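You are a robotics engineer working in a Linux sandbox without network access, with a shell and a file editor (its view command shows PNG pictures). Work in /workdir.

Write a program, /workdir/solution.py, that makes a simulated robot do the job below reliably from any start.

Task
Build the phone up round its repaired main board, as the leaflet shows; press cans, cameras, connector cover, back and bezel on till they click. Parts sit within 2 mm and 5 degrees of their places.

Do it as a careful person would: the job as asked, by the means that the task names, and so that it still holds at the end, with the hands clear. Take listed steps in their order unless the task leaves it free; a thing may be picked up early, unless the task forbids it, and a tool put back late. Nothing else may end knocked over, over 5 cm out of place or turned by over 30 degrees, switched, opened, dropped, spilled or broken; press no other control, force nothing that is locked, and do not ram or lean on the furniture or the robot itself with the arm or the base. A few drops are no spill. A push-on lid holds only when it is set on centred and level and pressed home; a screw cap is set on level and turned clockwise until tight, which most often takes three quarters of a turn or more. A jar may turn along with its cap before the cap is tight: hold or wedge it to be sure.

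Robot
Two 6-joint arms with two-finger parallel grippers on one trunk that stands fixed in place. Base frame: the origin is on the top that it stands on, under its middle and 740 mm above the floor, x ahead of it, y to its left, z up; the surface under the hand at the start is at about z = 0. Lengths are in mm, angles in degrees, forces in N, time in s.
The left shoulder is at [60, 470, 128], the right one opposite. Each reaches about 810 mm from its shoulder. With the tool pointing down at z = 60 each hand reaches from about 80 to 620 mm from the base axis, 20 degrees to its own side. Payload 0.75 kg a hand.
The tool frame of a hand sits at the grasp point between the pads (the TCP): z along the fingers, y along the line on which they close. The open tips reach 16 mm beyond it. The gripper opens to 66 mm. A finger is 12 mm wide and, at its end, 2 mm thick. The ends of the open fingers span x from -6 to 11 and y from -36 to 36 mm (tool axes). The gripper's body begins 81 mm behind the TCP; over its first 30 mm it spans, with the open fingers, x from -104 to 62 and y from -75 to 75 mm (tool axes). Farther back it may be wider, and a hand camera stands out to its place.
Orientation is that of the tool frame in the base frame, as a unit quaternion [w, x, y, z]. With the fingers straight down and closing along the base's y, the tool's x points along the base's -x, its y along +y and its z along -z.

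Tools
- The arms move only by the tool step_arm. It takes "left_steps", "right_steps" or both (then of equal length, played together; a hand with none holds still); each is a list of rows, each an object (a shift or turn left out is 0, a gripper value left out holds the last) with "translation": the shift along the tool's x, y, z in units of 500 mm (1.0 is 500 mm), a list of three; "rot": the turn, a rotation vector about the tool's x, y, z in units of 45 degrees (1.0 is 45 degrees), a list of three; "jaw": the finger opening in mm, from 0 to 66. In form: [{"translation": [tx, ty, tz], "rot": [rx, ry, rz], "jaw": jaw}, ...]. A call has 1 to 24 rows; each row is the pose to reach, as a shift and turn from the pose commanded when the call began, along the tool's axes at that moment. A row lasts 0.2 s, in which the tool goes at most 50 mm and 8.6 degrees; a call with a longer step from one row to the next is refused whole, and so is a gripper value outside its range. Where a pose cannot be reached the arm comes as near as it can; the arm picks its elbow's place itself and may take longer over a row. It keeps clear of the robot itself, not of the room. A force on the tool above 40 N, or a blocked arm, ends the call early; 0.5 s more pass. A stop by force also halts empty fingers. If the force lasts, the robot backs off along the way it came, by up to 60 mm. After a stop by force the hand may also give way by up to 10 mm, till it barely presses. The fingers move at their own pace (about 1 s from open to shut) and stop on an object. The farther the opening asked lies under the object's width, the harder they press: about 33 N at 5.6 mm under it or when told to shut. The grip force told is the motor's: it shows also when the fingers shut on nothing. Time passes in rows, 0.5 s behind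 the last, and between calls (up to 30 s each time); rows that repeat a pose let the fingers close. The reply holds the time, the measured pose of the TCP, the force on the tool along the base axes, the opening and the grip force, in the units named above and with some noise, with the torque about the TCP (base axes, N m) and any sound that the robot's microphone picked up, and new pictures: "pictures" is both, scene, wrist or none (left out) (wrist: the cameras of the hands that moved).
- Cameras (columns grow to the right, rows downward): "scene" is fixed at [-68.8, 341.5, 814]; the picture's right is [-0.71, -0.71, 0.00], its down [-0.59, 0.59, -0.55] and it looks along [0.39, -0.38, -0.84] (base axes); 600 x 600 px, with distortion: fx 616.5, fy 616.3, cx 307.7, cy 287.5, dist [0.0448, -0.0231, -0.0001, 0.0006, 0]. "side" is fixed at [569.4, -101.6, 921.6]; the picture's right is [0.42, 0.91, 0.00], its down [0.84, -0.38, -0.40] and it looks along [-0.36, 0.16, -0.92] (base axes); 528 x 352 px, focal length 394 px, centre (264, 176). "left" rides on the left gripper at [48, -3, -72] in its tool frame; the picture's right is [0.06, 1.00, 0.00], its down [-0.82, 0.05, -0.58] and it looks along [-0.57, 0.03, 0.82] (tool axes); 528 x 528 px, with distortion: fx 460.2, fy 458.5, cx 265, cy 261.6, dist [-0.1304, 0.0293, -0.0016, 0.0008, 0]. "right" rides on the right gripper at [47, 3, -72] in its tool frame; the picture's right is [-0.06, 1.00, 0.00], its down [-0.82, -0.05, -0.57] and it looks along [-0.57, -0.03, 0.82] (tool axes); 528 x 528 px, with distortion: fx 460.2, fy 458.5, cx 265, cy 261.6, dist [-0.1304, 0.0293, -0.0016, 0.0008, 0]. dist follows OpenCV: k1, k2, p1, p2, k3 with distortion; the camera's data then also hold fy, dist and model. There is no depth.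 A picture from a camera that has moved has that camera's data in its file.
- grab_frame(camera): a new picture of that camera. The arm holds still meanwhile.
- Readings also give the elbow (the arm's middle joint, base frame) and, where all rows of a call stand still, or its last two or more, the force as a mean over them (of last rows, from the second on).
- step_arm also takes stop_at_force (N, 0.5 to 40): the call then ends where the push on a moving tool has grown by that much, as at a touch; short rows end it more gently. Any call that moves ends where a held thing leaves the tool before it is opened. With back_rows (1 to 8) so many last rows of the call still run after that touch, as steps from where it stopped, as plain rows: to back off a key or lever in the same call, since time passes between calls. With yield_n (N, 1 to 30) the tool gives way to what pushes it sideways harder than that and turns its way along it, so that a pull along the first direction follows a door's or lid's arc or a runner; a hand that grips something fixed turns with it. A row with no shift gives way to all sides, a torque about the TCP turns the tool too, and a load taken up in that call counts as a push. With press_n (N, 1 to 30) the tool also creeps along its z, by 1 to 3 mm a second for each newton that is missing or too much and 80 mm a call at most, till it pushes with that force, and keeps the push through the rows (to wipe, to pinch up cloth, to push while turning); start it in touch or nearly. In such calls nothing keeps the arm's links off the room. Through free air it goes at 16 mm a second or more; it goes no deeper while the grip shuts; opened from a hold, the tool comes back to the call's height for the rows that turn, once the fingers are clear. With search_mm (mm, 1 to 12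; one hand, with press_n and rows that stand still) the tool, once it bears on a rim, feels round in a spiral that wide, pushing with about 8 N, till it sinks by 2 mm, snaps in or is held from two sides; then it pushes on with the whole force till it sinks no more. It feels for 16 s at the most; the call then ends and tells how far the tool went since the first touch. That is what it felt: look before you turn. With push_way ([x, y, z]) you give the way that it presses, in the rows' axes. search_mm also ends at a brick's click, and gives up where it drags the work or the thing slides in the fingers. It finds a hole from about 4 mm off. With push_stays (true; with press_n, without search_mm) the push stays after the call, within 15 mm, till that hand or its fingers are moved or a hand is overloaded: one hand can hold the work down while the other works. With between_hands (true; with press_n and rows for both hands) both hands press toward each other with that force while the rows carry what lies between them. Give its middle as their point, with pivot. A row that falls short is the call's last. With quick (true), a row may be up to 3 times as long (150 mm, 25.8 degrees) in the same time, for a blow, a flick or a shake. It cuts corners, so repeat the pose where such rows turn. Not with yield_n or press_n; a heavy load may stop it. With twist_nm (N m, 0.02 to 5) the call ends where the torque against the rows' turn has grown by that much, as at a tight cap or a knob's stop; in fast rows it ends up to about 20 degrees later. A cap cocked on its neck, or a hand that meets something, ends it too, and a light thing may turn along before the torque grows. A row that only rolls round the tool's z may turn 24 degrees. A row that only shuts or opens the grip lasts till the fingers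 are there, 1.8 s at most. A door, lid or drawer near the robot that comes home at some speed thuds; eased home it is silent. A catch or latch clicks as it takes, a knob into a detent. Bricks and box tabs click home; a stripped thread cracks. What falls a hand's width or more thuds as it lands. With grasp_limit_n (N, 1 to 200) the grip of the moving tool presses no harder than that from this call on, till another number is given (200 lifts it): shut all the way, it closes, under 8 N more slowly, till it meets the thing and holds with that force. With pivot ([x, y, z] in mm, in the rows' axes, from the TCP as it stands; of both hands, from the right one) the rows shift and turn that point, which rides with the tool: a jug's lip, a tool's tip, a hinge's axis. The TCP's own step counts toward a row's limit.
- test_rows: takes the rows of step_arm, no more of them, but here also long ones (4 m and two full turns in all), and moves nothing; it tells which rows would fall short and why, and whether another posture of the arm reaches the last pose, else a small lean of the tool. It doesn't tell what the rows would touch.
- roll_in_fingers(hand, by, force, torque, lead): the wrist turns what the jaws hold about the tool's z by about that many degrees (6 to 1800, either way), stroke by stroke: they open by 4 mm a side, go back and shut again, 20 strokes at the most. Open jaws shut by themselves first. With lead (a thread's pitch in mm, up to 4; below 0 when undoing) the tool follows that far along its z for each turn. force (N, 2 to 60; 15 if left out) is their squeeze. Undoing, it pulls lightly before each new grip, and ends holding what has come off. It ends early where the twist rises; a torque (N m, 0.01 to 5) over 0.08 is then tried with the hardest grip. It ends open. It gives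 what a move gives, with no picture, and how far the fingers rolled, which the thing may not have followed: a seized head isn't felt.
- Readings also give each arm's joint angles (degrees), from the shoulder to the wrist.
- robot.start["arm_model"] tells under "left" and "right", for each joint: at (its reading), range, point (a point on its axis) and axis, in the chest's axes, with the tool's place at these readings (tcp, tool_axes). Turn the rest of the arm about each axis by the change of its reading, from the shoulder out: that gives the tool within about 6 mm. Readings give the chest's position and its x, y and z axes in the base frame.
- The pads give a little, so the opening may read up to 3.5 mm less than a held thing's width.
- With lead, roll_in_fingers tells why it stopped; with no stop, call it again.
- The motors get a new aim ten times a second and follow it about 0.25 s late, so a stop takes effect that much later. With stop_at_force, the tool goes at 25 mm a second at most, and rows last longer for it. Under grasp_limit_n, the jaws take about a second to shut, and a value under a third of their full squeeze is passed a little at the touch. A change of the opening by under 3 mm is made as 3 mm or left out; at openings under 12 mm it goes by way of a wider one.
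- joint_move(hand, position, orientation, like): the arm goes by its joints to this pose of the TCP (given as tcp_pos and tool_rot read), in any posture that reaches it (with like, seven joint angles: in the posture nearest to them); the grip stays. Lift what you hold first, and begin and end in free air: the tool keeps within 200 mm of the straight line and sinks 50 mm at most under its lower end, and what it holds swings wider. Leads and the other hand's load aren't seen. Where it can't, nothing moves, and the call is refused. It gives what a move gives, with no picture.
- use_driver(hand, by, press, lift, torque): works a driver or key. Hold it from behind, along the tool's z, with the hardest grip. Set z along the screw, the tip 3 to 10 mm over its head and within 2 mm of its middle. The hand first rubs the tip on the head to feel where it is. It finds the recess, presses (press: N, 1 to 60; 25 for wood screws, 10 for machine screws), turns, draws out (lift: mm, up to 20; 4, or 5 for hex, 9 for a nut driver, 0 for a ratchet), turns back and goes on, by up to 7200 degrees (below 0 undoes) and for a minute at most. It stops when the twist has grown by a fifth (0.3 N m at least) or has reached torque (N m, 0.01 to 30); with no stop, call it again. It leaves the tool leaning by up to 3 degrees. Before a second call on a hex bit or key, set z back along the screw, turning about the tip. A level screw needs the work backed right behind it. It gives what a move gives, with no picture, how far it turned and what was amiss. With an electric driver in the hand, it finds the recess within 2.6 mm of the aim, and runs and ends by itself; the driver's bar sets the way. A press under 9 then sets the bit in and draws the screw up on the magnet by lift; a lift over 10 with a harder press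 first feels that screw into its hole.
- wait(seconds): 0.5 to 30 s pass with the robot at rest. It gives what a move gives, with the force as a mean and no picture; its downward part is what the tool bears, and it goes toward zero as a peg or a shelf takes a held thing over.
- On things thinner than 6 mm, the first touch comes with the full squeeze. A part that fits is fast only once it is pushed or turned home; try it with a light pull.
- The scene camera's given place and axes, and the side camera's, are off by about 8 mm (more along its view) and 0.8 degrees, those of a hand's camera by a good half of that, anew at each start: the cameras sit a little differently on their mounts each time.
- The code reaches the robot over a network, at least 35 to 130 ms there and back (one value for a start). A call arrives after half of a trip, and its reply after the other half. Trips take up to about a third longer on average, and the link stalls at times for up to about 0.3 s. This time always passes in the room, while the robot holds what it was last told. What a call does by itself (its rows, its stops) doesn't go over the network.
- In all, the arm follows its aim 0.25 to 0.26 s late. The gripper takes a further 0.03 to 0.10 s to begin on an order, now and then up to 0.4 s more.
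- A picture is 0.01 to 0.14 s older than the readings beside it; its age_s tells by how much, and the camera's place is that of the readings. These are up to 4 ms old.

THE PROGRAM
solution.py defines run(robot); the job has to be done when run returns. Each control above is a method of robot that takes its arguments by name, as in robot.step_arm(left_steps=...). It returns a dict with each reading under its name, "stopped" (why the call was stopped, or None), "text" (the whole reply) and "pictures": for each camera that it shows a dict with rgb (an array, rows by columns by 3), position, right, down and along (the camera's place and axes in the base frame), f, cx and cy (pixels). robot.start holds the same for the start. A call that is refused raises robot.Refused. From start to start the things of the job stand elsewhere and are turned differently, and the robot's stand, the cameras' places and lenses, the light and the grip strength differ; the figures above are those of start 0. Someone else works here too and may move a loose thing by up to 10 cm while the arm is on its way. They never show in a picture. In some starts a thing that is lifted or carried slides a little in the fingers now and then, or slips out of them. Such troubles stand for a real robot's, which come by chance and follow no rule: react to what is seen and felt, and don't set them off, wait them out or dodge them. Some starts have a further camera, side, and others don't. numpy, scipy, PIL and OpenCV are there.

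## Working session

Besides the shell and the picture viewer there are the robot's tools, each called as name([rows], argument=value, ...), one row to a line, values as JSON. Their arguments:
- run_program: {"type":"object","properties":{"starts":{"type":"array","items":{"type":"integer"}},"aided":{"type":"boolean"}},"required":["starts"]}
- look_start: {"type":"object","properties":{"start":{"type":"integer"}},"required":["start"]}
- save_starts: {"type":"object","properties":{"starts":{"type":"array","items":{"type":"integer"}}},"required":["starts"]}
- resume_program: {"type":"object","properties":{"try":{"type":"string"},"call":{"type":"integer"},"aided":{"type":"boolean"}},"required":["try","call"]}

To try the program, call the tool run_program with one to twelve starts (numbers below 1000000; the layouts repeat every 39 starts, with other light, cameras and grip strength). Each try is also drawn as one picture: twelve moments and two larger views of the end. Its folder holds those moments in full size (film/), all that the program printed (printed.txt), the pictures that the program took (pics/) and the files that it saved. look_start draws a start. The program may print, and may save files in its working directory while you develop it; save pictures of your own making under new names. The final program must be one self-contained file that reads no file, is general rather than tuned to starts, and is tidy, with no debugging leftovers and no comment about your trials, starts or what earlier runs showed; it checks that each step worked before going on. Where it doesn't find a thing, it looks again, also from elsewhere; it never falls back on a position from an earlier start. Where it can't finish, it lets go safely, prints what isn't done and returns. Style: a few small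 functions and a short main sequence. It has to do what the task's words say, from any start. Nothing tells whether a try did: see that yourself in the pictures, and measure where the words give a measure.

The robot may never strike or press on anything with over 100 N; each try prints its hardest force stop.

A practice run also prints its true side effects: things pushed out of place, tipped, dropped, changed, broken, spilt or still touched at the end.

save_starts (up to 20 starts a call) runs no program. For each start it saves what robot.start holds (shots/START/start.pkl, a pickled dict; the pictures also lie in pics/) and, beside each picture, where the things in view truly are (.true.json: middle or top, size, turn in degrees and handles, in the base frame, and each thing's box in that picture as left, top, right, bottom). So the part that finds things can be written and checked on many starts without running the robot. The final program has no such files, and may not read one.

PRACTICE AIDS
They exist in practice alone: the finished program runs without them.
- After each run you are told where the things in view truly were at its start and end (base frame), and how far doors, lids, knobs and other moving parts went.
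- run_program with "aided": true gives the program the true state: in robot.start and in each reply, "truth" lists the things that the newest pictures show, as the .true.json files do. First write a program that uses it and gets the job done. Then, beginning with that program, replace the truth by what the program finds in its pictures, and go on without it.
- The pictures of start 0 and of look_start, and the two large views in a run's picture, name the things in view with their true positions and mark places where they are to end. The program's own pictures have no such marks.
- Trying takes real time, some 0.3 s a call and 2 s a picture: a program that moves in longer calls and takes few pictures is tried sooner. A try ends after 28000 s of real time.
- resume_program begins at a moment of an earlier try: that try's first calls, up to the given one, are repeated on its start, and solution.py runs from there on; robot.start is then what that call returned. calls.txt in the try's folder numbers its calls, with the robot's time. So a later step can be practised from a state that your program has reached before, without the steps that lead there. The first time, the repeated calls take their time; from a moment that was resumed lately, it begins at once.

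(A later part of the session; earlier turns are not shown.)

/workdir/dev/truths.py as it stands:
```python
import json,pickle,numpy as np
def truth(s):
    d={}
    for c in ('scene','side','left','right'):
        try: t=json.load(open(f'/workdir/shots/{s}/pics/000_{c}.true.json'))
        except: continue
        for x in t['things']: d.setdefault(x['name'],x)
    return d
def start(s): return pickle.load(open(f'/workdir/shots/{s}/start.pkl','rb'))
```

```bash
cd /workdir && cat src/70_parts.py src/80_main.py; cat dev/log.py dev/e30.py dev/e26.py mk.sh
```

```text
# ---------------------------------------------------------------- choosing a grip


@dataclass
class Part:
    name: str
    host: str
    seat: tuple  # where its underside belongs on the host
    across: bool = False  # the fingers close along its x, else along its y
    clicks: bool = False
    slides: bool = False  # it goes in from the side
    hold: tuple = (0, 0)
    depth: float = 4  # how far below its top the fingers reach
    squeeze: float = 10

    @property
    def side(self):
        return "left" if self.name in RESTS["left"][1] else "right"

    @property
    def body(self):
        return BODIES[self.name]

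    @property
    def home(self):
        return self.host, pose(self.seat)

    @property
    def rest(self):
        return self.side + " mat", flat(*RESTS[self.side][1][self.name][:2], REST_TOP)


PARTS = [
    Part("main board", "frame", (0, 41.3, 25.1)),
    Part("large can", "main board", (1, 5, 1.5), clicks=True),
    Part("small can", "main board", (20, -4, 1.5), clicks=True),
    Part("large camera", "main board", (-19, 8.9, 1.6), clicks=True),
    Part("small camera", "main board", (-19, -8.1, 1.6), clicks=True),
    Part("connector cover", "main board", (1, -13.5, 1.5), across=True, clicks=True),
    Part("coin motor", "frame", (-17, -42.1, 25.1)),
    Part("earpiece", "frame", (0, 66.8, 25.1), across=True, hold=(0, -1)),
    Part("charging board", "frame", (12.1, -61, 25.1)),
    Part("loudspeaker", "frame", (-17.4, -61, 25.1)),
    Part("battery", "frame", (0, -6.4, 25.1), depth=6, squeeze=25),
    Part("coil plate", "battery", (0, 0, 4.1)),
    Part("SIM carrier", "frame", (19.3, -42.2, 25.1), slides=True, hold=(14.3, 0), depth=5),
    Part("back", "frame", (0, 0, 31.2), across=True, clicks=True),
    Part("bezel", "back", (-19, 41.8, 1), across=True, clicks=True)]
FINGER_SKIN = np.array([(x, y, -h) for h in (0, .7, 1.5, 3, 5, 8, 13, 20, 30)
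                        for x in np.linspace(-5.3 - .37 * h, 5.2 + .2 * h, 12)
                        for y in np.linspace(.1 * h - .2, 1.9 + .445 * h, 4)])
PALM = np.array([(x, y, -98) for x in (-107, 60) for y in (-75, 75)])


def above(T, height):
    return flat(z=height) @ T


def grip_on(body, hold, depth, yaw, lean):
    """The tips' pose on a body, with the middle of what they touch at the hold."""
    rot = facing(yaw, -lean)
    downhill = rot[:, 0] * (-1 if rot[2, 0] > 0 else 1)
    touch = min(10, depth / (1e-6 - downhill[2]))
    return pose((*(hold - downhill[:2] * (5 - touch / 2)), body.tops[1] - depth - 5 * downhill[2]), rot)


def width_in(body, grip):
    return 2 * (body.half[np.abs(grip[:2, 1]).argmax()] - 1)


def headroom(bench, arm, part, tips, openings):
    """How far this pose of the tips must be raised for the hand to clear all but the part."""
    skin = np.vstack([PALM, *(finger for opening in openings for finger in arm.both(FINGER_SKIN, opening))])
    return bench.sunk(carry(tips, skin), part.name).max()


def reaches(arm, elbow, *goals):
    """Whether the tips can go to these poses and rise from them, with the elbow bent by so much."""
    return all(q is not None and q[2] > elbow for q in (arm.angles(above(T, h)) for T in goals for h in (0, 30)))


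def try_grip(bench, arm, part, goal, hold, yaw, least):
    """The most upright grip of this kind that takes the part to a goal, and the depth that it lacks for want of room."""
    here, there = bench.world.at(part.name), bench.world.at(goal[0]) @ goal[1]
    for lean in range(least, 45, 4):
        grip = grip_on(part.body, hold, part.depth, yaw, lean)
        width = width_in(part.body, grip)
        if width < WIDE - 4 and reaches(arm, 50 - lean / 2, here @ grip, there @ grip):
            lack = max(headroom(bench, arm, part, here @ grip, (width, width + 3, min(width + 6, WIDE))), 0)
            return above(grip, lack), lack
    return None, np.inf


def choose_grip(bench, part):
    """An arm, a grip and where to take the part: its seat if that can be done, else its rest."""
    usual = 90 if part.across else 90 + 90 * SIGN[part.side]
    grip, lack = try_grip(bench, bench.arms[part.side], part, part.home, part.hold, usual, 20 * part.slides)
    if lack < .3:
        return bench.arms[part.side], grip, part.home
    choices, goals = [], [part.rest] if part.slides else [part.home, part.rest]
    for arm, goal, turned, aside in product(bench.arms.values(), goals, (0, 180, 90, 270), (0, -.5, .5)):
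        hold = aside * (part.body.half - 1) * turn("z", usual + turned)[:2, 0]
        grip, lack = try_grip(bench, arm, part, goal, hold, usual + turned, 0)
        if lack < part.depth - .5:
            fall = headroom(bench, arm, part, bench.world.at(goal[0]) @ goal[1] @ grip, [width_in(part.body, grip) + 2])
            cost = abs(aside) + max(fall, 1) / 3 + (180 - tilt_of(grip)) / 40 + 2 * (goal[0] != part.host) + turned / 900
            choices.append((min(part.depth - lack, 3) - cost, (arm, grip, goal)))
    if not choices:
        raise Trouble(f"the {part.name} cannot be gripped where it lies")
    return best_first(choices)[0]


# ---------------------------------------------------------------- picking, placing and pressing

CRUISE = 44
WALL, NOSE = 31.75, -12.6  # the frame's side with the SIM slot, and the carrier's inner end
# The way of the SIM carrier into its slot: how far out from its seat, and how far above it.
SLOT_WAY = (28, 1), (26.5, .8), (25.3, .7), (23.8, .6), (22.2, .2), (20.4, .1), (18.4, .1), (16.4, .1)


def travel(arm, goal):
    """Up, across and down to a pose; the hand turns the way that its wrist allows."""
    up, over = (above(T, max(CRUISE - T[2, 3], 0)) for T in (arm.world.at(arm.tips), goal))
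    halfway = pose((up + over)[:3, 3] / 2, arm.reached((arm.q + arm.must_reach(over)) / 2)[:3, :3])
    arm.go(up, halfway, over, goal, pace=20)


def rise(arm, height):
    arm.go(above(arm.world.at(arm.tips), height), pace=8)


def pick(bench, part, grip):
    world, arm, name = bench.world, bench.arm, part.name
    ground, width = bench.under(name), width_in(part.body, grip)

    def goal(height=0):
        return world.at(name) @ above(grip, height)
    arm.jaw = spread = width + (10 if headroom(bench, arm, part, goal(), (width + 8, width + 10)) < 0 else 6)
    travel(arm, goal(30))
    bench.check(name, (1.5, 1.5, 0, 0, 0, 2.5))
    arm.go(goal(11))
    bench.check(name, (.4, .4, 0, 0, 0, 1))
    arm.settle(goal(part.depth + 1), .7, 1, 1)
    for _ in range(3):
        arm.settle(goal(), .6, .4, 1)
        bench.check(name, (.3, .3, 0, 0, 0, .7))
        arm.settle(goal(), .4, .25, 1)
        if pinch(bench, part, grip):
            world.move(name, arm.tips, (.1, .1, .1, .5, .5, .3))
            rise(arm, 28)
            bench.look(*ground)
            return
        arm.grip(spread)
    raise Trouble(f"the {name} was not gripped")


def pinch(bench, part, grip):
    """Shut the fingers on a part, which centres it between them. Tells whether they hold it as meant."""
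    world, arm, name = bench.world, bench.arm, part.name
    before, closing = world.at(arm.tips, name), np.abs(grip[:2, 1])
    arm.grip(0, 6, grasp_limit_n=part.squeeze)
    jolt, miss = (gap(T, world.at(arm.tips, name))[:3] for T in (before, grip))
    good = abs(miss[2]) < 1.2 and norm(miss[:2]) < 1.5 and abs(arm.opening - width_in(part.body, grip)) < 2.2
    world.loosen(name, (*(closing + .15 + np.abs(jolt[:2])), .05, .3, .3, 1.5))
    if good:
        world.correct(name, arm.tips, Fit(inv(grip), 1, None, np.diag([*100 * closing, 0, 0, 0, 4]), np.zeros(6)))
    bench.look(*bench.under(name))
    return good


def place(bench, part, host, seat):
    """Let the part go just above its seat, as low as the fingers have room for."""
    world, arm, name = bench.world, bench.arm, part.name
    ground, loose = bench.under(host), arm.opening + 3.3

    def goal(height):
        seated = world.at(host) @ seat @ world.at(arm.tips, name)
        return above(seated, max(headroom(bench, arm, part, seated, (loose - 3, loose)) + .5, 1.2) + height)
    travel(arm, goal(16))
    for below in ground[1:]:
        world.loosen(below, STIRRED)
    if not bench.look(*ground, name).keys() & ground:
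        raise Trouble(f"the {host} is not where it should be")
    arm.go(goal(7))
    for height, across, within in (1, .6, 1), (0, .25, .4), (0, .25, .4):
        bench.look(*ground, name)
        arm.settle(goal(height), across, within)
    arm.grip(loose)
    world.put(name, host, seat, np.zeros(6))
    rise(arm, 25)
    arm.grip(WIDE)
    bench.check(name, (1, 1, .7, 1.5, 1.5, 2.5))


def poke(arm, point):
    """The pose of the shut tips on this point: flat on it, unless the arm would be at full stretch."""
    out = point[:2] - arm.shoulder
    for lean in range(0, 41, 2):
        rot = facing(np.degrees(np.arctan2(out[1], out[0])), -lean)
        touch = pose(point - min(1 + .75 * lean, 4) * rot[:, 0], rot)
        if reaches(arm, 42 - 10 * (lean > 2), touch):
            break
    return touch


def press(bench, part):
    """Push on the part's middle, harder and harder, till it clicks."""
    world, arm, name = bench.world, bench.arm, part.name

    def touch(height):
        return above(poke(arm, carry(world.at(name), (0, 0, part.body.tops.max()))), height)
    arm.jaw, heard = WIDE, arm.clicks
    travel(arm, touch(22))
    bench.check(name, STIRRED)
    arm.go(touch(12))
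    bench.look(*bench.under(name))
    arm.grip(0, 6)
    arm.settle(touch(3), .7, 1, 2)
    arm.settle(touch(.7), .4, .4, 2)
    q = arm.q
    try:
        for force in range(4, 33, 4):
            arm.push(q, np.array([0, 0, -force]))
            if arm.clicks > heard or norm(arm.reply[arm.side + "_force"]) > 33:
                break
        arm.push(q, np.zeros(3))
        arm.go(touch(25), pace=8)
    finally:
        if arm.clicks > heard:
            bench.fast.add(name)
            world.put(name, *part.home, STIRRED)
    arm.grip(WIDE)
    if name not in bench.fast:
        bench.check(name, (.7, .7, .5, 1.5, 1.5, 1.5))


def slide_in(bench, part):
    """Feed the SIM carrier into its slot, till it stays there by itself."""
    world, arm, name = bench.world, bench.arm, part.name
    dipped = twist(np.array([0, 0, 0, -1.2, -5, 0]))  # only its inner end may touch, or it would tip the frame

    def goal(out, up):
        return (world.at("frame") @ flat(out, 0, up) @ pose(part.seat) @ flat(NOSE) @ dipped @ flat(-NOSE)
                @ world.at(arm.tips, name))
    travel(arm, goal(35, 20))
    world.loosen("frame", STIRRED)
    bench.look("jig", "frame", name)
    arm.go(goal(31, 4))
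    bench.look("jig", "frame", name)
    try:
        for out, up in SLOT_WAY:
            arm.settle(goal(out, up), .4, .3, .8 if out > 26 else 9, carry(world.at(name, arm.tips), (NOSE, 0, 0)))
            world.loosen(name, (.05, .05, .1, .1, .5, .1))
            world.loosen("frame", np.multiply((.1, .1, .05, .05, .05, .1), out < 25))
            if len(bench.look("jig", "frame", name).keys() - {"jig"}) < 2 or offset(world, part)[0] > out + 2.5:
                raise Trouble("it does not go into its slot")
    except Trouble:
        if offset(world, part)[0] > 19:  # farther in, it can be let go and pushed on
            arm.go(shifted(world.at(arm.tips), np.r_[14 * world.at("frame")[:3, 0], 0, 0, 0]), pace=4)
            raise
    arm.grip(width_in(part.body, world.at(arm.tips, name)) + 7)
    world.move(name, "frame", np.zeros(6))
    arm.go(shifted(world.at(arm.tips), np.r_[12 * world.at("frame")[:3, 0], 0, 0, 0]))
    bench.check(name, (1, .3, 1.5, 1.5, 7, 1))


def push_in(bench, part):
    """Push the SIM carrier home by shutting the fingers astride the frame's side; they move truer than the arm."""
    world, arm, name = bench.world, bench.arm, part.name
    line = pose((WALL, part.seat[1], 25.7), turn("y", 8))  # the outer tip's way: it rises, as the carrier's end must
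    start = offset(world, part)[0]

    def astride(height):
        return above(world.at("frame") @ line @ pose((max(start, 14) + 3 - WIDE / 2, 0, 0), facing(90)), height)

    def middle():
        return (inv(line) @ world.at(arm.tips, "frame"))[0, 3]

    def check():
        bench.check("frame" if hidden(world, part) else name, (.6, .3, .4, .5, 1.5, .7))
    arm.jaw = WIDE
    travel(arm, astride(20))
    check()
    arm.go(astride(8))
    for height in 4, 0, 0:
        bench.look("jig", "frame")
        arm.settle(astride(height), .4, .3, 1)
    for out in min(start, 7), .3:
        arm.grip(2 * (out - middle()), 5)
        world.put(name, "frame", flat(out) @ pose(part.seat), STIRRED)
        check()
    if middle() + arm.opening / 2 < 1.3:
        bench.fast.add(name)
    arm.grip(WIDE)
    rise(arm, 20)


# ---------------------------------------------------------------- the job


def offset(world, part):
    """How far the part is from its seat."""
    return untwist(inv(pose(part.seat)) @ world.at(part.name, part.host))


def seated(world, part):
    """Whether the part lies in its place, or so that a push will take it there."""
    off = np.abs(offset(world, part))
    if part.slides:
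        return (off < (20, 2, 2, 10, 10, 10)).all()
    return norm(off[:2]) < 1.6 and off[2] < (2.7 if part.clicks else 1.2) and off[3:].max() < (6 if part.clicks else 3.5)


def hidden(world, part):
    """Whether the part is so far in its slot that it no longer shows."""
    return part.slides and seated(world, part) and offset(world, part)[0] < 5


def done(bench, part):
    return part.name in bench.fast if part.clicks or part.slides else seated(bench.world, part)


def advance(bench, part):
    """Take the next step that the part's place calls for."""
    if not seated(bench.world, part):
        arm, grip, (host, seat) = choose_grip(bench, part)
        bench.use(arm)
        pick(bench, part, grip)
        if part.slides and host == part.host:
            slide_in(bench, part)
        else:
            place(bench, part, host, seat)
    elif part.slides:
        bench.use(bench.arms[part.side])
        push_in(bench, part)
    else:
        bench.use(bench.nearest(bench.world.at(part.name)[:3, 3]))
        press(bench, part)


def free_hand(bench, part):
    """Get clear of the work, and lay the part down if the hand still has it."""
    world, arm, name = bench.world, bench.arm, part.name
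    taken, last = world.parent[name] == arm.tips, world.at(name)
    if not taken and arm.opening > 3:
        arm.grip(arm.opening + 4)
    arm.withdraw()
    if taken and arm.opening < 3:
        world.put(name, None, last, np.zeros(6))
    elif taken:
        host, seat = part.rest if arm.side == part.side else part.home
        world.loosen(name, (.5, .5, 1, 3, 3, 2))
        bench.survey(bench.under(host)[0])
        place(bench, part, host, seat)
    arm.grip(WIDE)


def recover(bench, part):
    """Free the hand and see anew where things are."""
    free_hand(bench, part)
    bench.survey("jig")
    bench.world.loosen("frame", (.7, .7, 0, 0, 0, .7))
    for _ in bench.vantages(bench.world.at("frame")[:3, 3] + (0, 0, 25), 190):
        if "frame" not in bench.look("jig", "frame"):
            bench.world.loosen("frame", (2, 2, 2, 1.5, 1.5, 2))
    if part.name not in bench.fast and not hidden(bench.world, part):
        bench.use(bench.arms[part.side])
        bench.survey(part.side + " mat")
        find(bench, part)


def install(bench, part):
    step = advance
    for _ in range(10):
        try:
            step(bench, part)
            if done(bench, part):
                return
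            step = advance
        except (Trouble, bench.robot.Refused) as trouble:
            print(f"{part.name}: {trouble}")
            step = recover
    free_hand(bench, part)
    raise Hopeless(f"the {part.name} would not go in")


def run(robot):
    bench, todo = Bench(robot), list(PARTS)
    try:
        bench.get_to_know()
        while todo:
            install(bench, todo[0])
            todo.pop(0)
        print("The phone is built up.")
    except (Trouble, Hopeless, robot.Refused) as reason:
        print(f"Not done, as {reason}:", ", ".join(part.name for part in todo))
    with suppress(Trouble, robot.Refused):
        bench.arm.park()


import pickle, time, os, copy
np.set_printoptions(precision=2,suppress=True,linewidth=200)
LOG=[]; SHOTS=[0]
def dump(): pickle.dump(LOG, open('log.pkl','wb')); pickle.dump(LOOKS, open('looks.pkl','wb'))
def _draw(view,edges,fit,tag):
    if not hasattr(view,'canvas'):
        view.canvas=cv2.resize(np.clip(255*(view.rgb.clip(0)/255.)**0.65,0,255).astype(np.uint8),None,fx=2,fy=2,interpolation=cv2.INTER_CUBIC); SHOTS[0]+=1; view.no=SHOTS[0]
    if len(edges.points)>1:
        uv,n,_=edges.project(fit.pose); d,w=edges.offsets(uv,n,2.5)
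        for p,dd,ww in zip(uv,d,w):
            q=tuple(np.round((p+.5)*2-.5).astype(int)); col=(0,255,0) if ww>.1 and abs(dd)<.6 else (255,255,0) if ww>.1 and abs(dd)<1.2 else (255,0,0)
            cv2.rectangle(view.canvas,q,(q[0]+1,q[1]+1),col,-1)
    cv2.imwrite('v%03d.jpg'%view.no,view.canvas[::-1,::-1,::-1],[1,88])
_efit=Edges.fit; TAG=['fingers']; LOOKS=[]; PICS=[0]
def _report(f,t):
    _draw(f.edges.view,f.edges,f,TAG[0])
    print('  v%03d %-16s n%4d share %.2f'%(f.edges.view.no,TAG[0],len(f.edges.points),f.share),f.move,'sd',np.sqrt(np.diag(f.doubt))[[0,1,2,5]],'%.1fs'%t,'g%d'%f.k)
KK=[0]
def _fit(self,T,doubt):
    f=_efit(self,T,doubt); f.edges=self; f.doubt=doubt; f.k=KK[0]; KK[0]+=1
    if TAG[0]=='fingers': _report(f,0)
    return f
Edges.fit=_fit
_bfit=Bench.fit
def _bf(self,name,*a):
    view,arm=self.view,self.arm; TAG[0]=name; KK[0]=0; t=time.process_time(); f=_bfit(self,name,*a); _report(f,time.process_time()-t); TAG[0]='fingers'
    LOOKS.append(dict(no=view.no,pic=view.pic,side=arm.side,name=name,scene={o:self.world.at(o,arm.camera) for o in self.bodies},doubt=f.doubt,pose=f.pose,share=f.share,clear=cv2.imencode('.png',view.clear)[1],camera=self.world.at(arm.camera),tips=self.world.at(arm.tips,arm.camera),opening=arm.opening))
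    return f
Bench.fit=_bf
_pic=Arm.picture
def _pc(self):
    v=_pic(self); PICS[0]+=1; v.pic=PICS[0]; return v
Arm.picture=_pc
def snap(b,arm,tag=''):
    v=arm.see(); _draw(v,Edges(v,np.eye(4),np.zeros((0,3)),np.zeros((0,3)),None),None,tag); print('  v%03d snap'%v.no,tag)
    LOOKS.append(dict(no=v.no,pic=v.pic,name=tag,scene={o:b.world.at(o,arm.camera) for o in b.bodies},camera=b.world.at(arm.camera)))
_settle=Arm.settle
def _st(self,goal,*a,**k):
    t=self.reply['clock']; m0=gap(self.world.at(self.tips),goal); r=_settle(self,goal,*a,**k)
    print('  settle','%.0fs'%(self.reply['clock']-t),m0,'->',gap(self.world.at(self.tips),goal)); return r
Arm.settle=_st
_take=Arm.take; CALLS=[0]
def _tk(self,reply):
    _take(self,reply)
    known=('clock','left','right','chest','stops so far','stopped')
    extra=[l for l in reply.get('text','').split('\n') if not l.startswith(known)]
    if extra or reply.get('stopped'): print('  !! t=%.1f'%reply['clock'],(reply.get('stopped') or '')[:90],extra)
_arr=Arm.arrive
def _ar(self,aim,reply):
    try: _arr(self,aim,reply)
    finally: LOG.append(dict(t=reply['clock'],side=self.side,q=self.q,aim=aim,tips=self.world.at(self.tips),F=reply[self.side+'_force'],M=reply[self.side+'_moment'],o=self.opening,gf=reply[self.side+'_gripper_force']))
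Arm.arrive=_ar
Arm.take=_tk
def keep(b,tag):
    r=b.robot; b.robot=None
    for a in b.arms.values(): a.robot=None
    pickle.dump((b.world.__dict__,{s:{k:v for k,v in a.__dict__.items() if k!='world'} for s,a in b.arms.items()}),open(f'state_{tag}.pkl','wb'))
    b.robot=r
    for a in b.arms.values(): a.robot=r
    print('== kept',tag,'at t=',max(a.reply['clock'] for a in b.arms.values()))
def quiet(run):
    import io,contextlib,traceback
    def go(robot):
        buf=open('full.txt','w')
        with contextlib.redirect_stdout(buf):
            try: run(robot)
            except Exception: traceback.print_exc(file=buf)
        buf.close(); dump()
        print(''.join(l for l in open('full.txt') if not l.startswith(('  v','  settle','==','  ok','  !!'))))
    return go

def now(b): return max(a.reply['clock'] for a in b.arms.values())
def _wrap(fn,after):
    f=globals()[fn]
    def g(b,*a,**k):
        print('== %s t=%.0f'%(fn,now(b)),getattr(a[0],'name',a[0]),b.arm.side)
        r=f(b,*a,**k); after(b,r,*a); return r
    globals()[fn]=g
def _a_pick(b,r,part,grip): print('  ok held',part.name,b.arm.opening,untwist(b.world.at(b.arm.tips,part.name))[:3],'tilt %.0f'%(180-tilt_of(b.world.at(b.arm.tips))))
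def _a_pinch(b,r,part,grip):
    if not r: print('regrip',part.name,b.arm.opening,gap(grip,b.world.at(b.arm.tips,part.name))[:3])
def _a_place(b,r,part,host,seat): print('  ok' if seated(b.world,part) else 'BAD','placed',part.name,'on',host,untwist(inv(seat)@b.world.at(part.name,host)))
def _a_press(b,r,part): print('  ok' if part.name in b.fast else 'BAD','pressed',part.name,b.arm.side,PUSH,offset(b.world,part))
def _a_push(b,r,part): print('  ok' if part.name in b.fast else 'BAD','pushed',offset(b.world,part))
def _a_choose(b,r,part):
    if abs(r[1][2,3]+5*-abs(r[1][2,0])-part.body.tops[1]+part.depth)>.3 or r[0].side!=part.side: print('grip',part.name,r[0].side,r[1][:3,3],'yaw %.0f lean %.0f'%(yaw_of(r[1]),180-tilt_of(r[1])),r[2][0])
def _a_confirm(b,r,name,T): print('confirm',name,r,T[:3,3].round(),'->',b.world.at(name)[:3,3].round(1),'tilt %.0f t=%.0f'%(tilt_of(b.world.at(name)),now(b)))
for _n,_f in dict(pick=_a_pick,pinch=_a_pinch,place=_a_place,press=_a_press,push_in=_a_push,choose_grip=_a_choose,confirm=_a_confirm,slide_in=lambda *a:0,recover=lambda *a:0).items(): _wrap(_n,_f)
_push=Arm.push; PUSH=[0,0,0]
def _ps(self,q,force):
    at=self.reached(q); _push(self,q,force); print('  v push',force,gap(at,self.world.at(self.tips))[:3],self.reply[self.side+'_force'])
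    if norm(force): PUSH[:]=int(norm(force)),int(q[2]),int(round(180-tilt_of(at)))
Arm.push=_ps
_fs=Bench.follow_slide
def _fs2(self,name,fit):
    r=_fs(self,name,fit)
    if r is not fit: print('  ok slid',name,r.move)
    return r
Bench.follow_slide=_fs2
PARTS=[p for p in PARTS if p.name in ('battery','coil plate','SIM carrier','back','bezel')]
DROPS={'battery':1,'coil plate':3,'SIM carrier':1,'back':2,'bezel':1}
KEY={'battery':'battery','coil plate':'coil','SIM carrier':'sim card','back':'phone back','bezel':'bezel','main board':'repaired','large can':'large shield','small can':'small shield','large camera':'large camera','small camera':'small camera','connector cover':'connector cover','coin motor':'coin','earpiece':'earpiece','charging board':'charging board','loudspeaker':'loudspeaker'}
RNG=[None]
def true(b,name):
    r=b.robot.grab_frame(camera='scene')
    return [(t['centre'],t['yaw'],t['tilt']) for t in r.get('truth',[]) if KEY[name] in t['name']]
def drop(b,part):
    if DROPS.get(part.name,0)<=0: return
    DROPS[part.name]-=1; arm=b.arm; w=b.world; g=RNG[0]
    here=w.at(arm.tips); there=w.at(part.host)@pose(part.seat)@w.at(arm.tips,part.name)
    f=g.uniform(.1,.95); mid=shifted(here,gap(here,there)*f); mid[2,3]=CRUISE+g.uniform(0,6)
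    tilted=mid@twist(np.r_[0,0,0,g.uniform(-12,12),g.uniform(-8,8),0])
    if arm.angles(tilted) is not None: mid=tilted
    arm.go(above(here,max(CRUISE-here[2,3],0)),mid,pace=20)
    arm.grip(arm.opening+5); arm.grip(0,6)
    print('DROP',part.name,'%.2f t=%.0f'%(f,now(b)),true(b,part.name))
    raise Trouble('dropped')
_place,_slide=place,slide_in
def place(b,part,host,seat):
    drop(b,part); _place(b,part,host,seat)
def slide_in(b,part):
    drop(b,part); _slide(b,part)
_install=install
def install(b,part):
    try: _install(b,part); print('DONE',part.name,'t=%.0f'%now(b))
    except (Hopeless,Trouble) as e:
        print('FAILED',part.name,e,true(b,part.name))
        if part.name in ('battery','back','main board'): raise
        b.world.put(part.name,None,flat(900,900),np.zeros(6))
_inst2=install
def install(b,part):
    left=DROPS.get(part.name,0); _inst2(b,part)
_run=run
def run(robot):
    RNG[0]=np.random.default_rng(int(abs(sum(robot.start['left_tcp_pos']))*10)+int(robot.start['pictures']['scene']['rgb'].sum()))
    _run(robot)
run=quiet(run)
run=quiet(run)
#!/bin/bash
cd /workdir; cat src/[0-8]*.py dev/log.py dev/$1.py > solution.py; python3 -m py_compile solution.py && echo built
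```

```bash
cd /workdir && cat dev/head.py dev/t2.py dev/show.py; ls dev runs | tail -150; ls shots | head -50
```

```text
import cv2, json, pickle, glob, time, sys
import numpy as np
np.set_printoptions(precision=2,suppress=True,linewidth=200)
sys.path.insert(0,'/workdir/dev')
from truths import truth,start
for _f in sorted(glob.glob('/workdir/src/[0-8]*.py')): exec(compile(open(_f).read(),_f,'exec'))
def load(f):
    j=json.load(open(f[:-4]+'.json')); j['rgb']=cv2.imread(f)[:,:,::-1].copy(); return j
def save(ims,cols=None,f='/workdir/dev/m.png'):
    cols=cols or len(ims); H=max(i.shape[0] for i in ims);W=max(i.shape[1] for i in ims); rows=(len(ims)+cols-1)//cols
    M=np.zeros((rows*H,cols*W,3),np.uint8)
    for k,i in enumerate(ims): M[k//cols*H:k//cols*H+i.shape[0],k%cols*W:k%cols*W+i.shape[1]]=i
    cv2.imwrite(f,M[:,:,::-1])
def looks(run):
    d=sorted(glob.glob(f'/workdir/runs/*{run}'))[-1]; L=pickle.load(open(d+'/looks.pkl','rb'))
    P=[f for f in sorted(glob.glob(d+'/pics/*.png'),key=lambda f:int(f.split('/')[-1].split('_')[0])) if not f.endswith(('scene.png','side.png')) and '/000_' not in f]
    for l in L: l['file']=P[l['pic']-1]
    return L
def viewof(l):
    v=View(load(l['file']))
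    if 'clear' in l: v.clear=cv2.imdecode(l['clear'],0)
    return v
def rectify(l,name,origin,u,v,ur,vr,px,gamma=.6):
    """plane in thing's frame; returns image with ticks each mm"""
    V=View(load(l['file'])); U,W=np.meshgrid(np.arange(*ur,1/px),np.arange(*vr,1/px))
    P=np.array(origin)+U[...,None]*np.array(u)+W[...,None]*np.array(v)
    im=cv2.remap(load(l['file'])['rgb'],V.pixels(carry(l['scene'][name],P)).astype(np.float32),None,cv2.INTER_CUBIC)
    im=(255*(im/im.max())**gamma).astype(np.uint8)
    for a in range(int(np.ceil(ur[0])),int(ur[1])+1): x=int((a-ur[0])*px); cv2.line(im,(x,0),(x,9 if a%5==0 else 4),(255,0,0),1)
    for a in range(int(np.ceil(vr[0])),int(vr[1])+1): y=int((a-vr[0])*px); cv2.line(im,(0,y),(9 if a%5==0 else 4,y),(255,0,0),1)
    return im
from head import *
class R: pass
def bench_for(s):
    r=R(); r.start=start(s); return Bench(r)
def spot2(self,camera,pattern,middle,reach):
    filled = np.where(self.clear[..., None], self.rgb, np.median(self.rgb[::4, ::4], (0, 1))).astype(np.float32)
    filled = tints(cv2.GaussianBlur(filled, (0, 0), .4 * PLAN_CELL * self.f[0] / norm(camera[:3, 3] - middle)))
    spread, finds = int(reach / PLAN_CELL), []
    grid = lattice(np.array(pattern.shape[1::-1]) + 2 * spread, PLAN_CELL)
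    for yaw in np.arange(-180, 180, 5):
        uv = self.pixels(carry(np.float32(inv(camera) @ flat(*middle, yaw)), grid))
        plan = cv2.remap(filled, np.float32(uv), None, cv2.INTER_LINEAR, borderMode=cv2.BORDER_REPLICATE)
        _, best, _, cell = cv2.minMaxLoc(cv2.matchTemplate(plan, pattern, cv2.TM_CCOEFF_NORMED))
        finds.append((best, flat(*middle, yaw) @ flat(*(np.array(cell) - spread) * PLAN_CELL)))
    return finds
def true_bases(s):
    t=truth(s); out={}
    for side,key,rest in (('left','repaired main board','main board'),('right','teal phone back','back')):
        x=t[key]; out[side+' mat']=flat(*x['centre'][:2],0,x['yaw'])@inv(flat(*RESTS[side][1][rest][:2]))
    ph={1:(308,0),22:(308,0)}
    x=t.get('open phone frame'); out['jig']=flat(*x['centre'][:2],0,-90) if x else flat(308,-50,0,-90)
    return out
if __name__=='__main__':
    b=bench_for(0); P={n:b.pattern(n) for n in BASES}
    for d in sorted(glob.glob('/workdir/runs/03[89]_start*')+glob.glob('/workdir/runs/041_start*')):
        s=int(d.split('start')[-1]); tb=true_bases(s%39); line='%3d'%s
        for f in sorted(glob.glob(d+'/pics/00?_scene.png')):
            v=View(load(f))
            if '/000' in f: line+=' cam %s'%v.given[:3,3].round().astype(int)
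            line+=' |'
            for n,h in BASES.items():
                c=spot2(v,v.given,P[n],(300,{'j':0,'l':200,'r':-200}[n[0]],h),200)
                ok=[x for x,T in c if norm((T-tb[n])[:2,3])<50]; bad=[x for x,T in c if norm((T-tb[n])[:2,3])>=50]
                line+=' %.2f/%.2f'%(max(ok,default=0),max(bad,default=0))
        print(line,flush=True)
#!/usr/bin/env python3
# usage: show.py dir cols x0 y0 x1 y1 scale n n n ...   (crop in 528-px rotated coords)
import sys,cv2,numpy as np,glob
d=sys.argv[1]; 
if not d.startswith('/'): d=sorted(glob.glob(f'/workdir/runs/*{d}'))[-1]
cols=int(sys.argv[2]); x0,y0,x1,y1=[int(x)*2 for x in sys.argv[3:7]]; sc=float(sys.argv[7]); ims=[]
for n in sys.argv[8:]:
    f=glob.glob(f'{d}/**/v{int(n):03d}.jpg',recursive=True)[0]
    im=cv2.resize(cv2.imread(f)[y0:y1,x0:x1],None,fx=sc/2,fy=sc/2,interpolation=cv2.INTER_AREA if sc<2 else cv2.INTER_CUBIC); cv2.putText(im,n,(3,16),0,.55,(0,0,255),2); ims.append(im)
while len(ims)%cols: ims.append(ims[0]*0)
cv2.imwrite('/workdir/dev/m.png',np.vstack([np.hstack(ims[k:k+cols]) for k in range(0,len(ims),cols)]))
mats2.pkl
mk28.py
mont.py
press1.py
press2.py
show.py
sight0.pkl
sight1.pkl
sim1.py
slack.py
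st1.py
st2.py
t.py
t1.py
t2.py
truths.py
van.py
vision_old.py

runs:
003_start1
004_start0
005_start1
006_start1
007_start1
008_start1
009_start1
009_start2
010_start1
011_start1
011_start10
011_start18
011_start5
012_start1
012_start10
012_start18
013_start1
014_start3
015_start1
016_start1
016_start3
016_start31
017_start0
017_start3
018_start1
018_start3
019_start1
019_start3
019_start7
020_start1
020_start2
021_start1
021_start3
022_start1
022_start7
023_start1
023_start7
024_start1
025_start1
025_start7
026_start10
026_start14
026_start19
026_start3
026_start31
026_start7
027_start1
027_start14
027_start19
027_start2
027_start3
027_start31
027_start4
027_start5
028_start1
028_start11
028_start14
028_start19
028_start2
028_start20
028_start3
028_start31
028_start4
028_start5
028_start6
028_start8
029_start1
029_start14
029_start16
029_start20
029_start31
029_start4
029_start5
029_start7
030_start1
030_start14
030_start5
031_start1
031_start14
031_start20
031_start31
031_start5
031_start7
032_start14
032_start19
032_start20
033_start0
033_start1
033_start14
034_start0
034_start14
034_start22
034_start3
035_start3
036_start3
037_start0
037_start14
037_start22
037_start3
038_start0
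038_start12
038_start14
038_start19
038_start22
038_start3
038_start31
038_start4
038_start5
038_start9
039_start40
039_start41
039_start45
039_start46
039_start47
039_start49
039_start50
039_start52
039_start54
039_start55
039_start56
039_start57
040_start52
041_start20
041_start21
041_start23
041_start24
041_start25
041_start26
041_start27
041_start28
0
1
10
11
12
13
14
15
16
17
18
19
2
20
21
22
23
24
25
26
27
28
29
3
30
31
32
33
34
35
36
37
38
4
5
6
7
8
9
```

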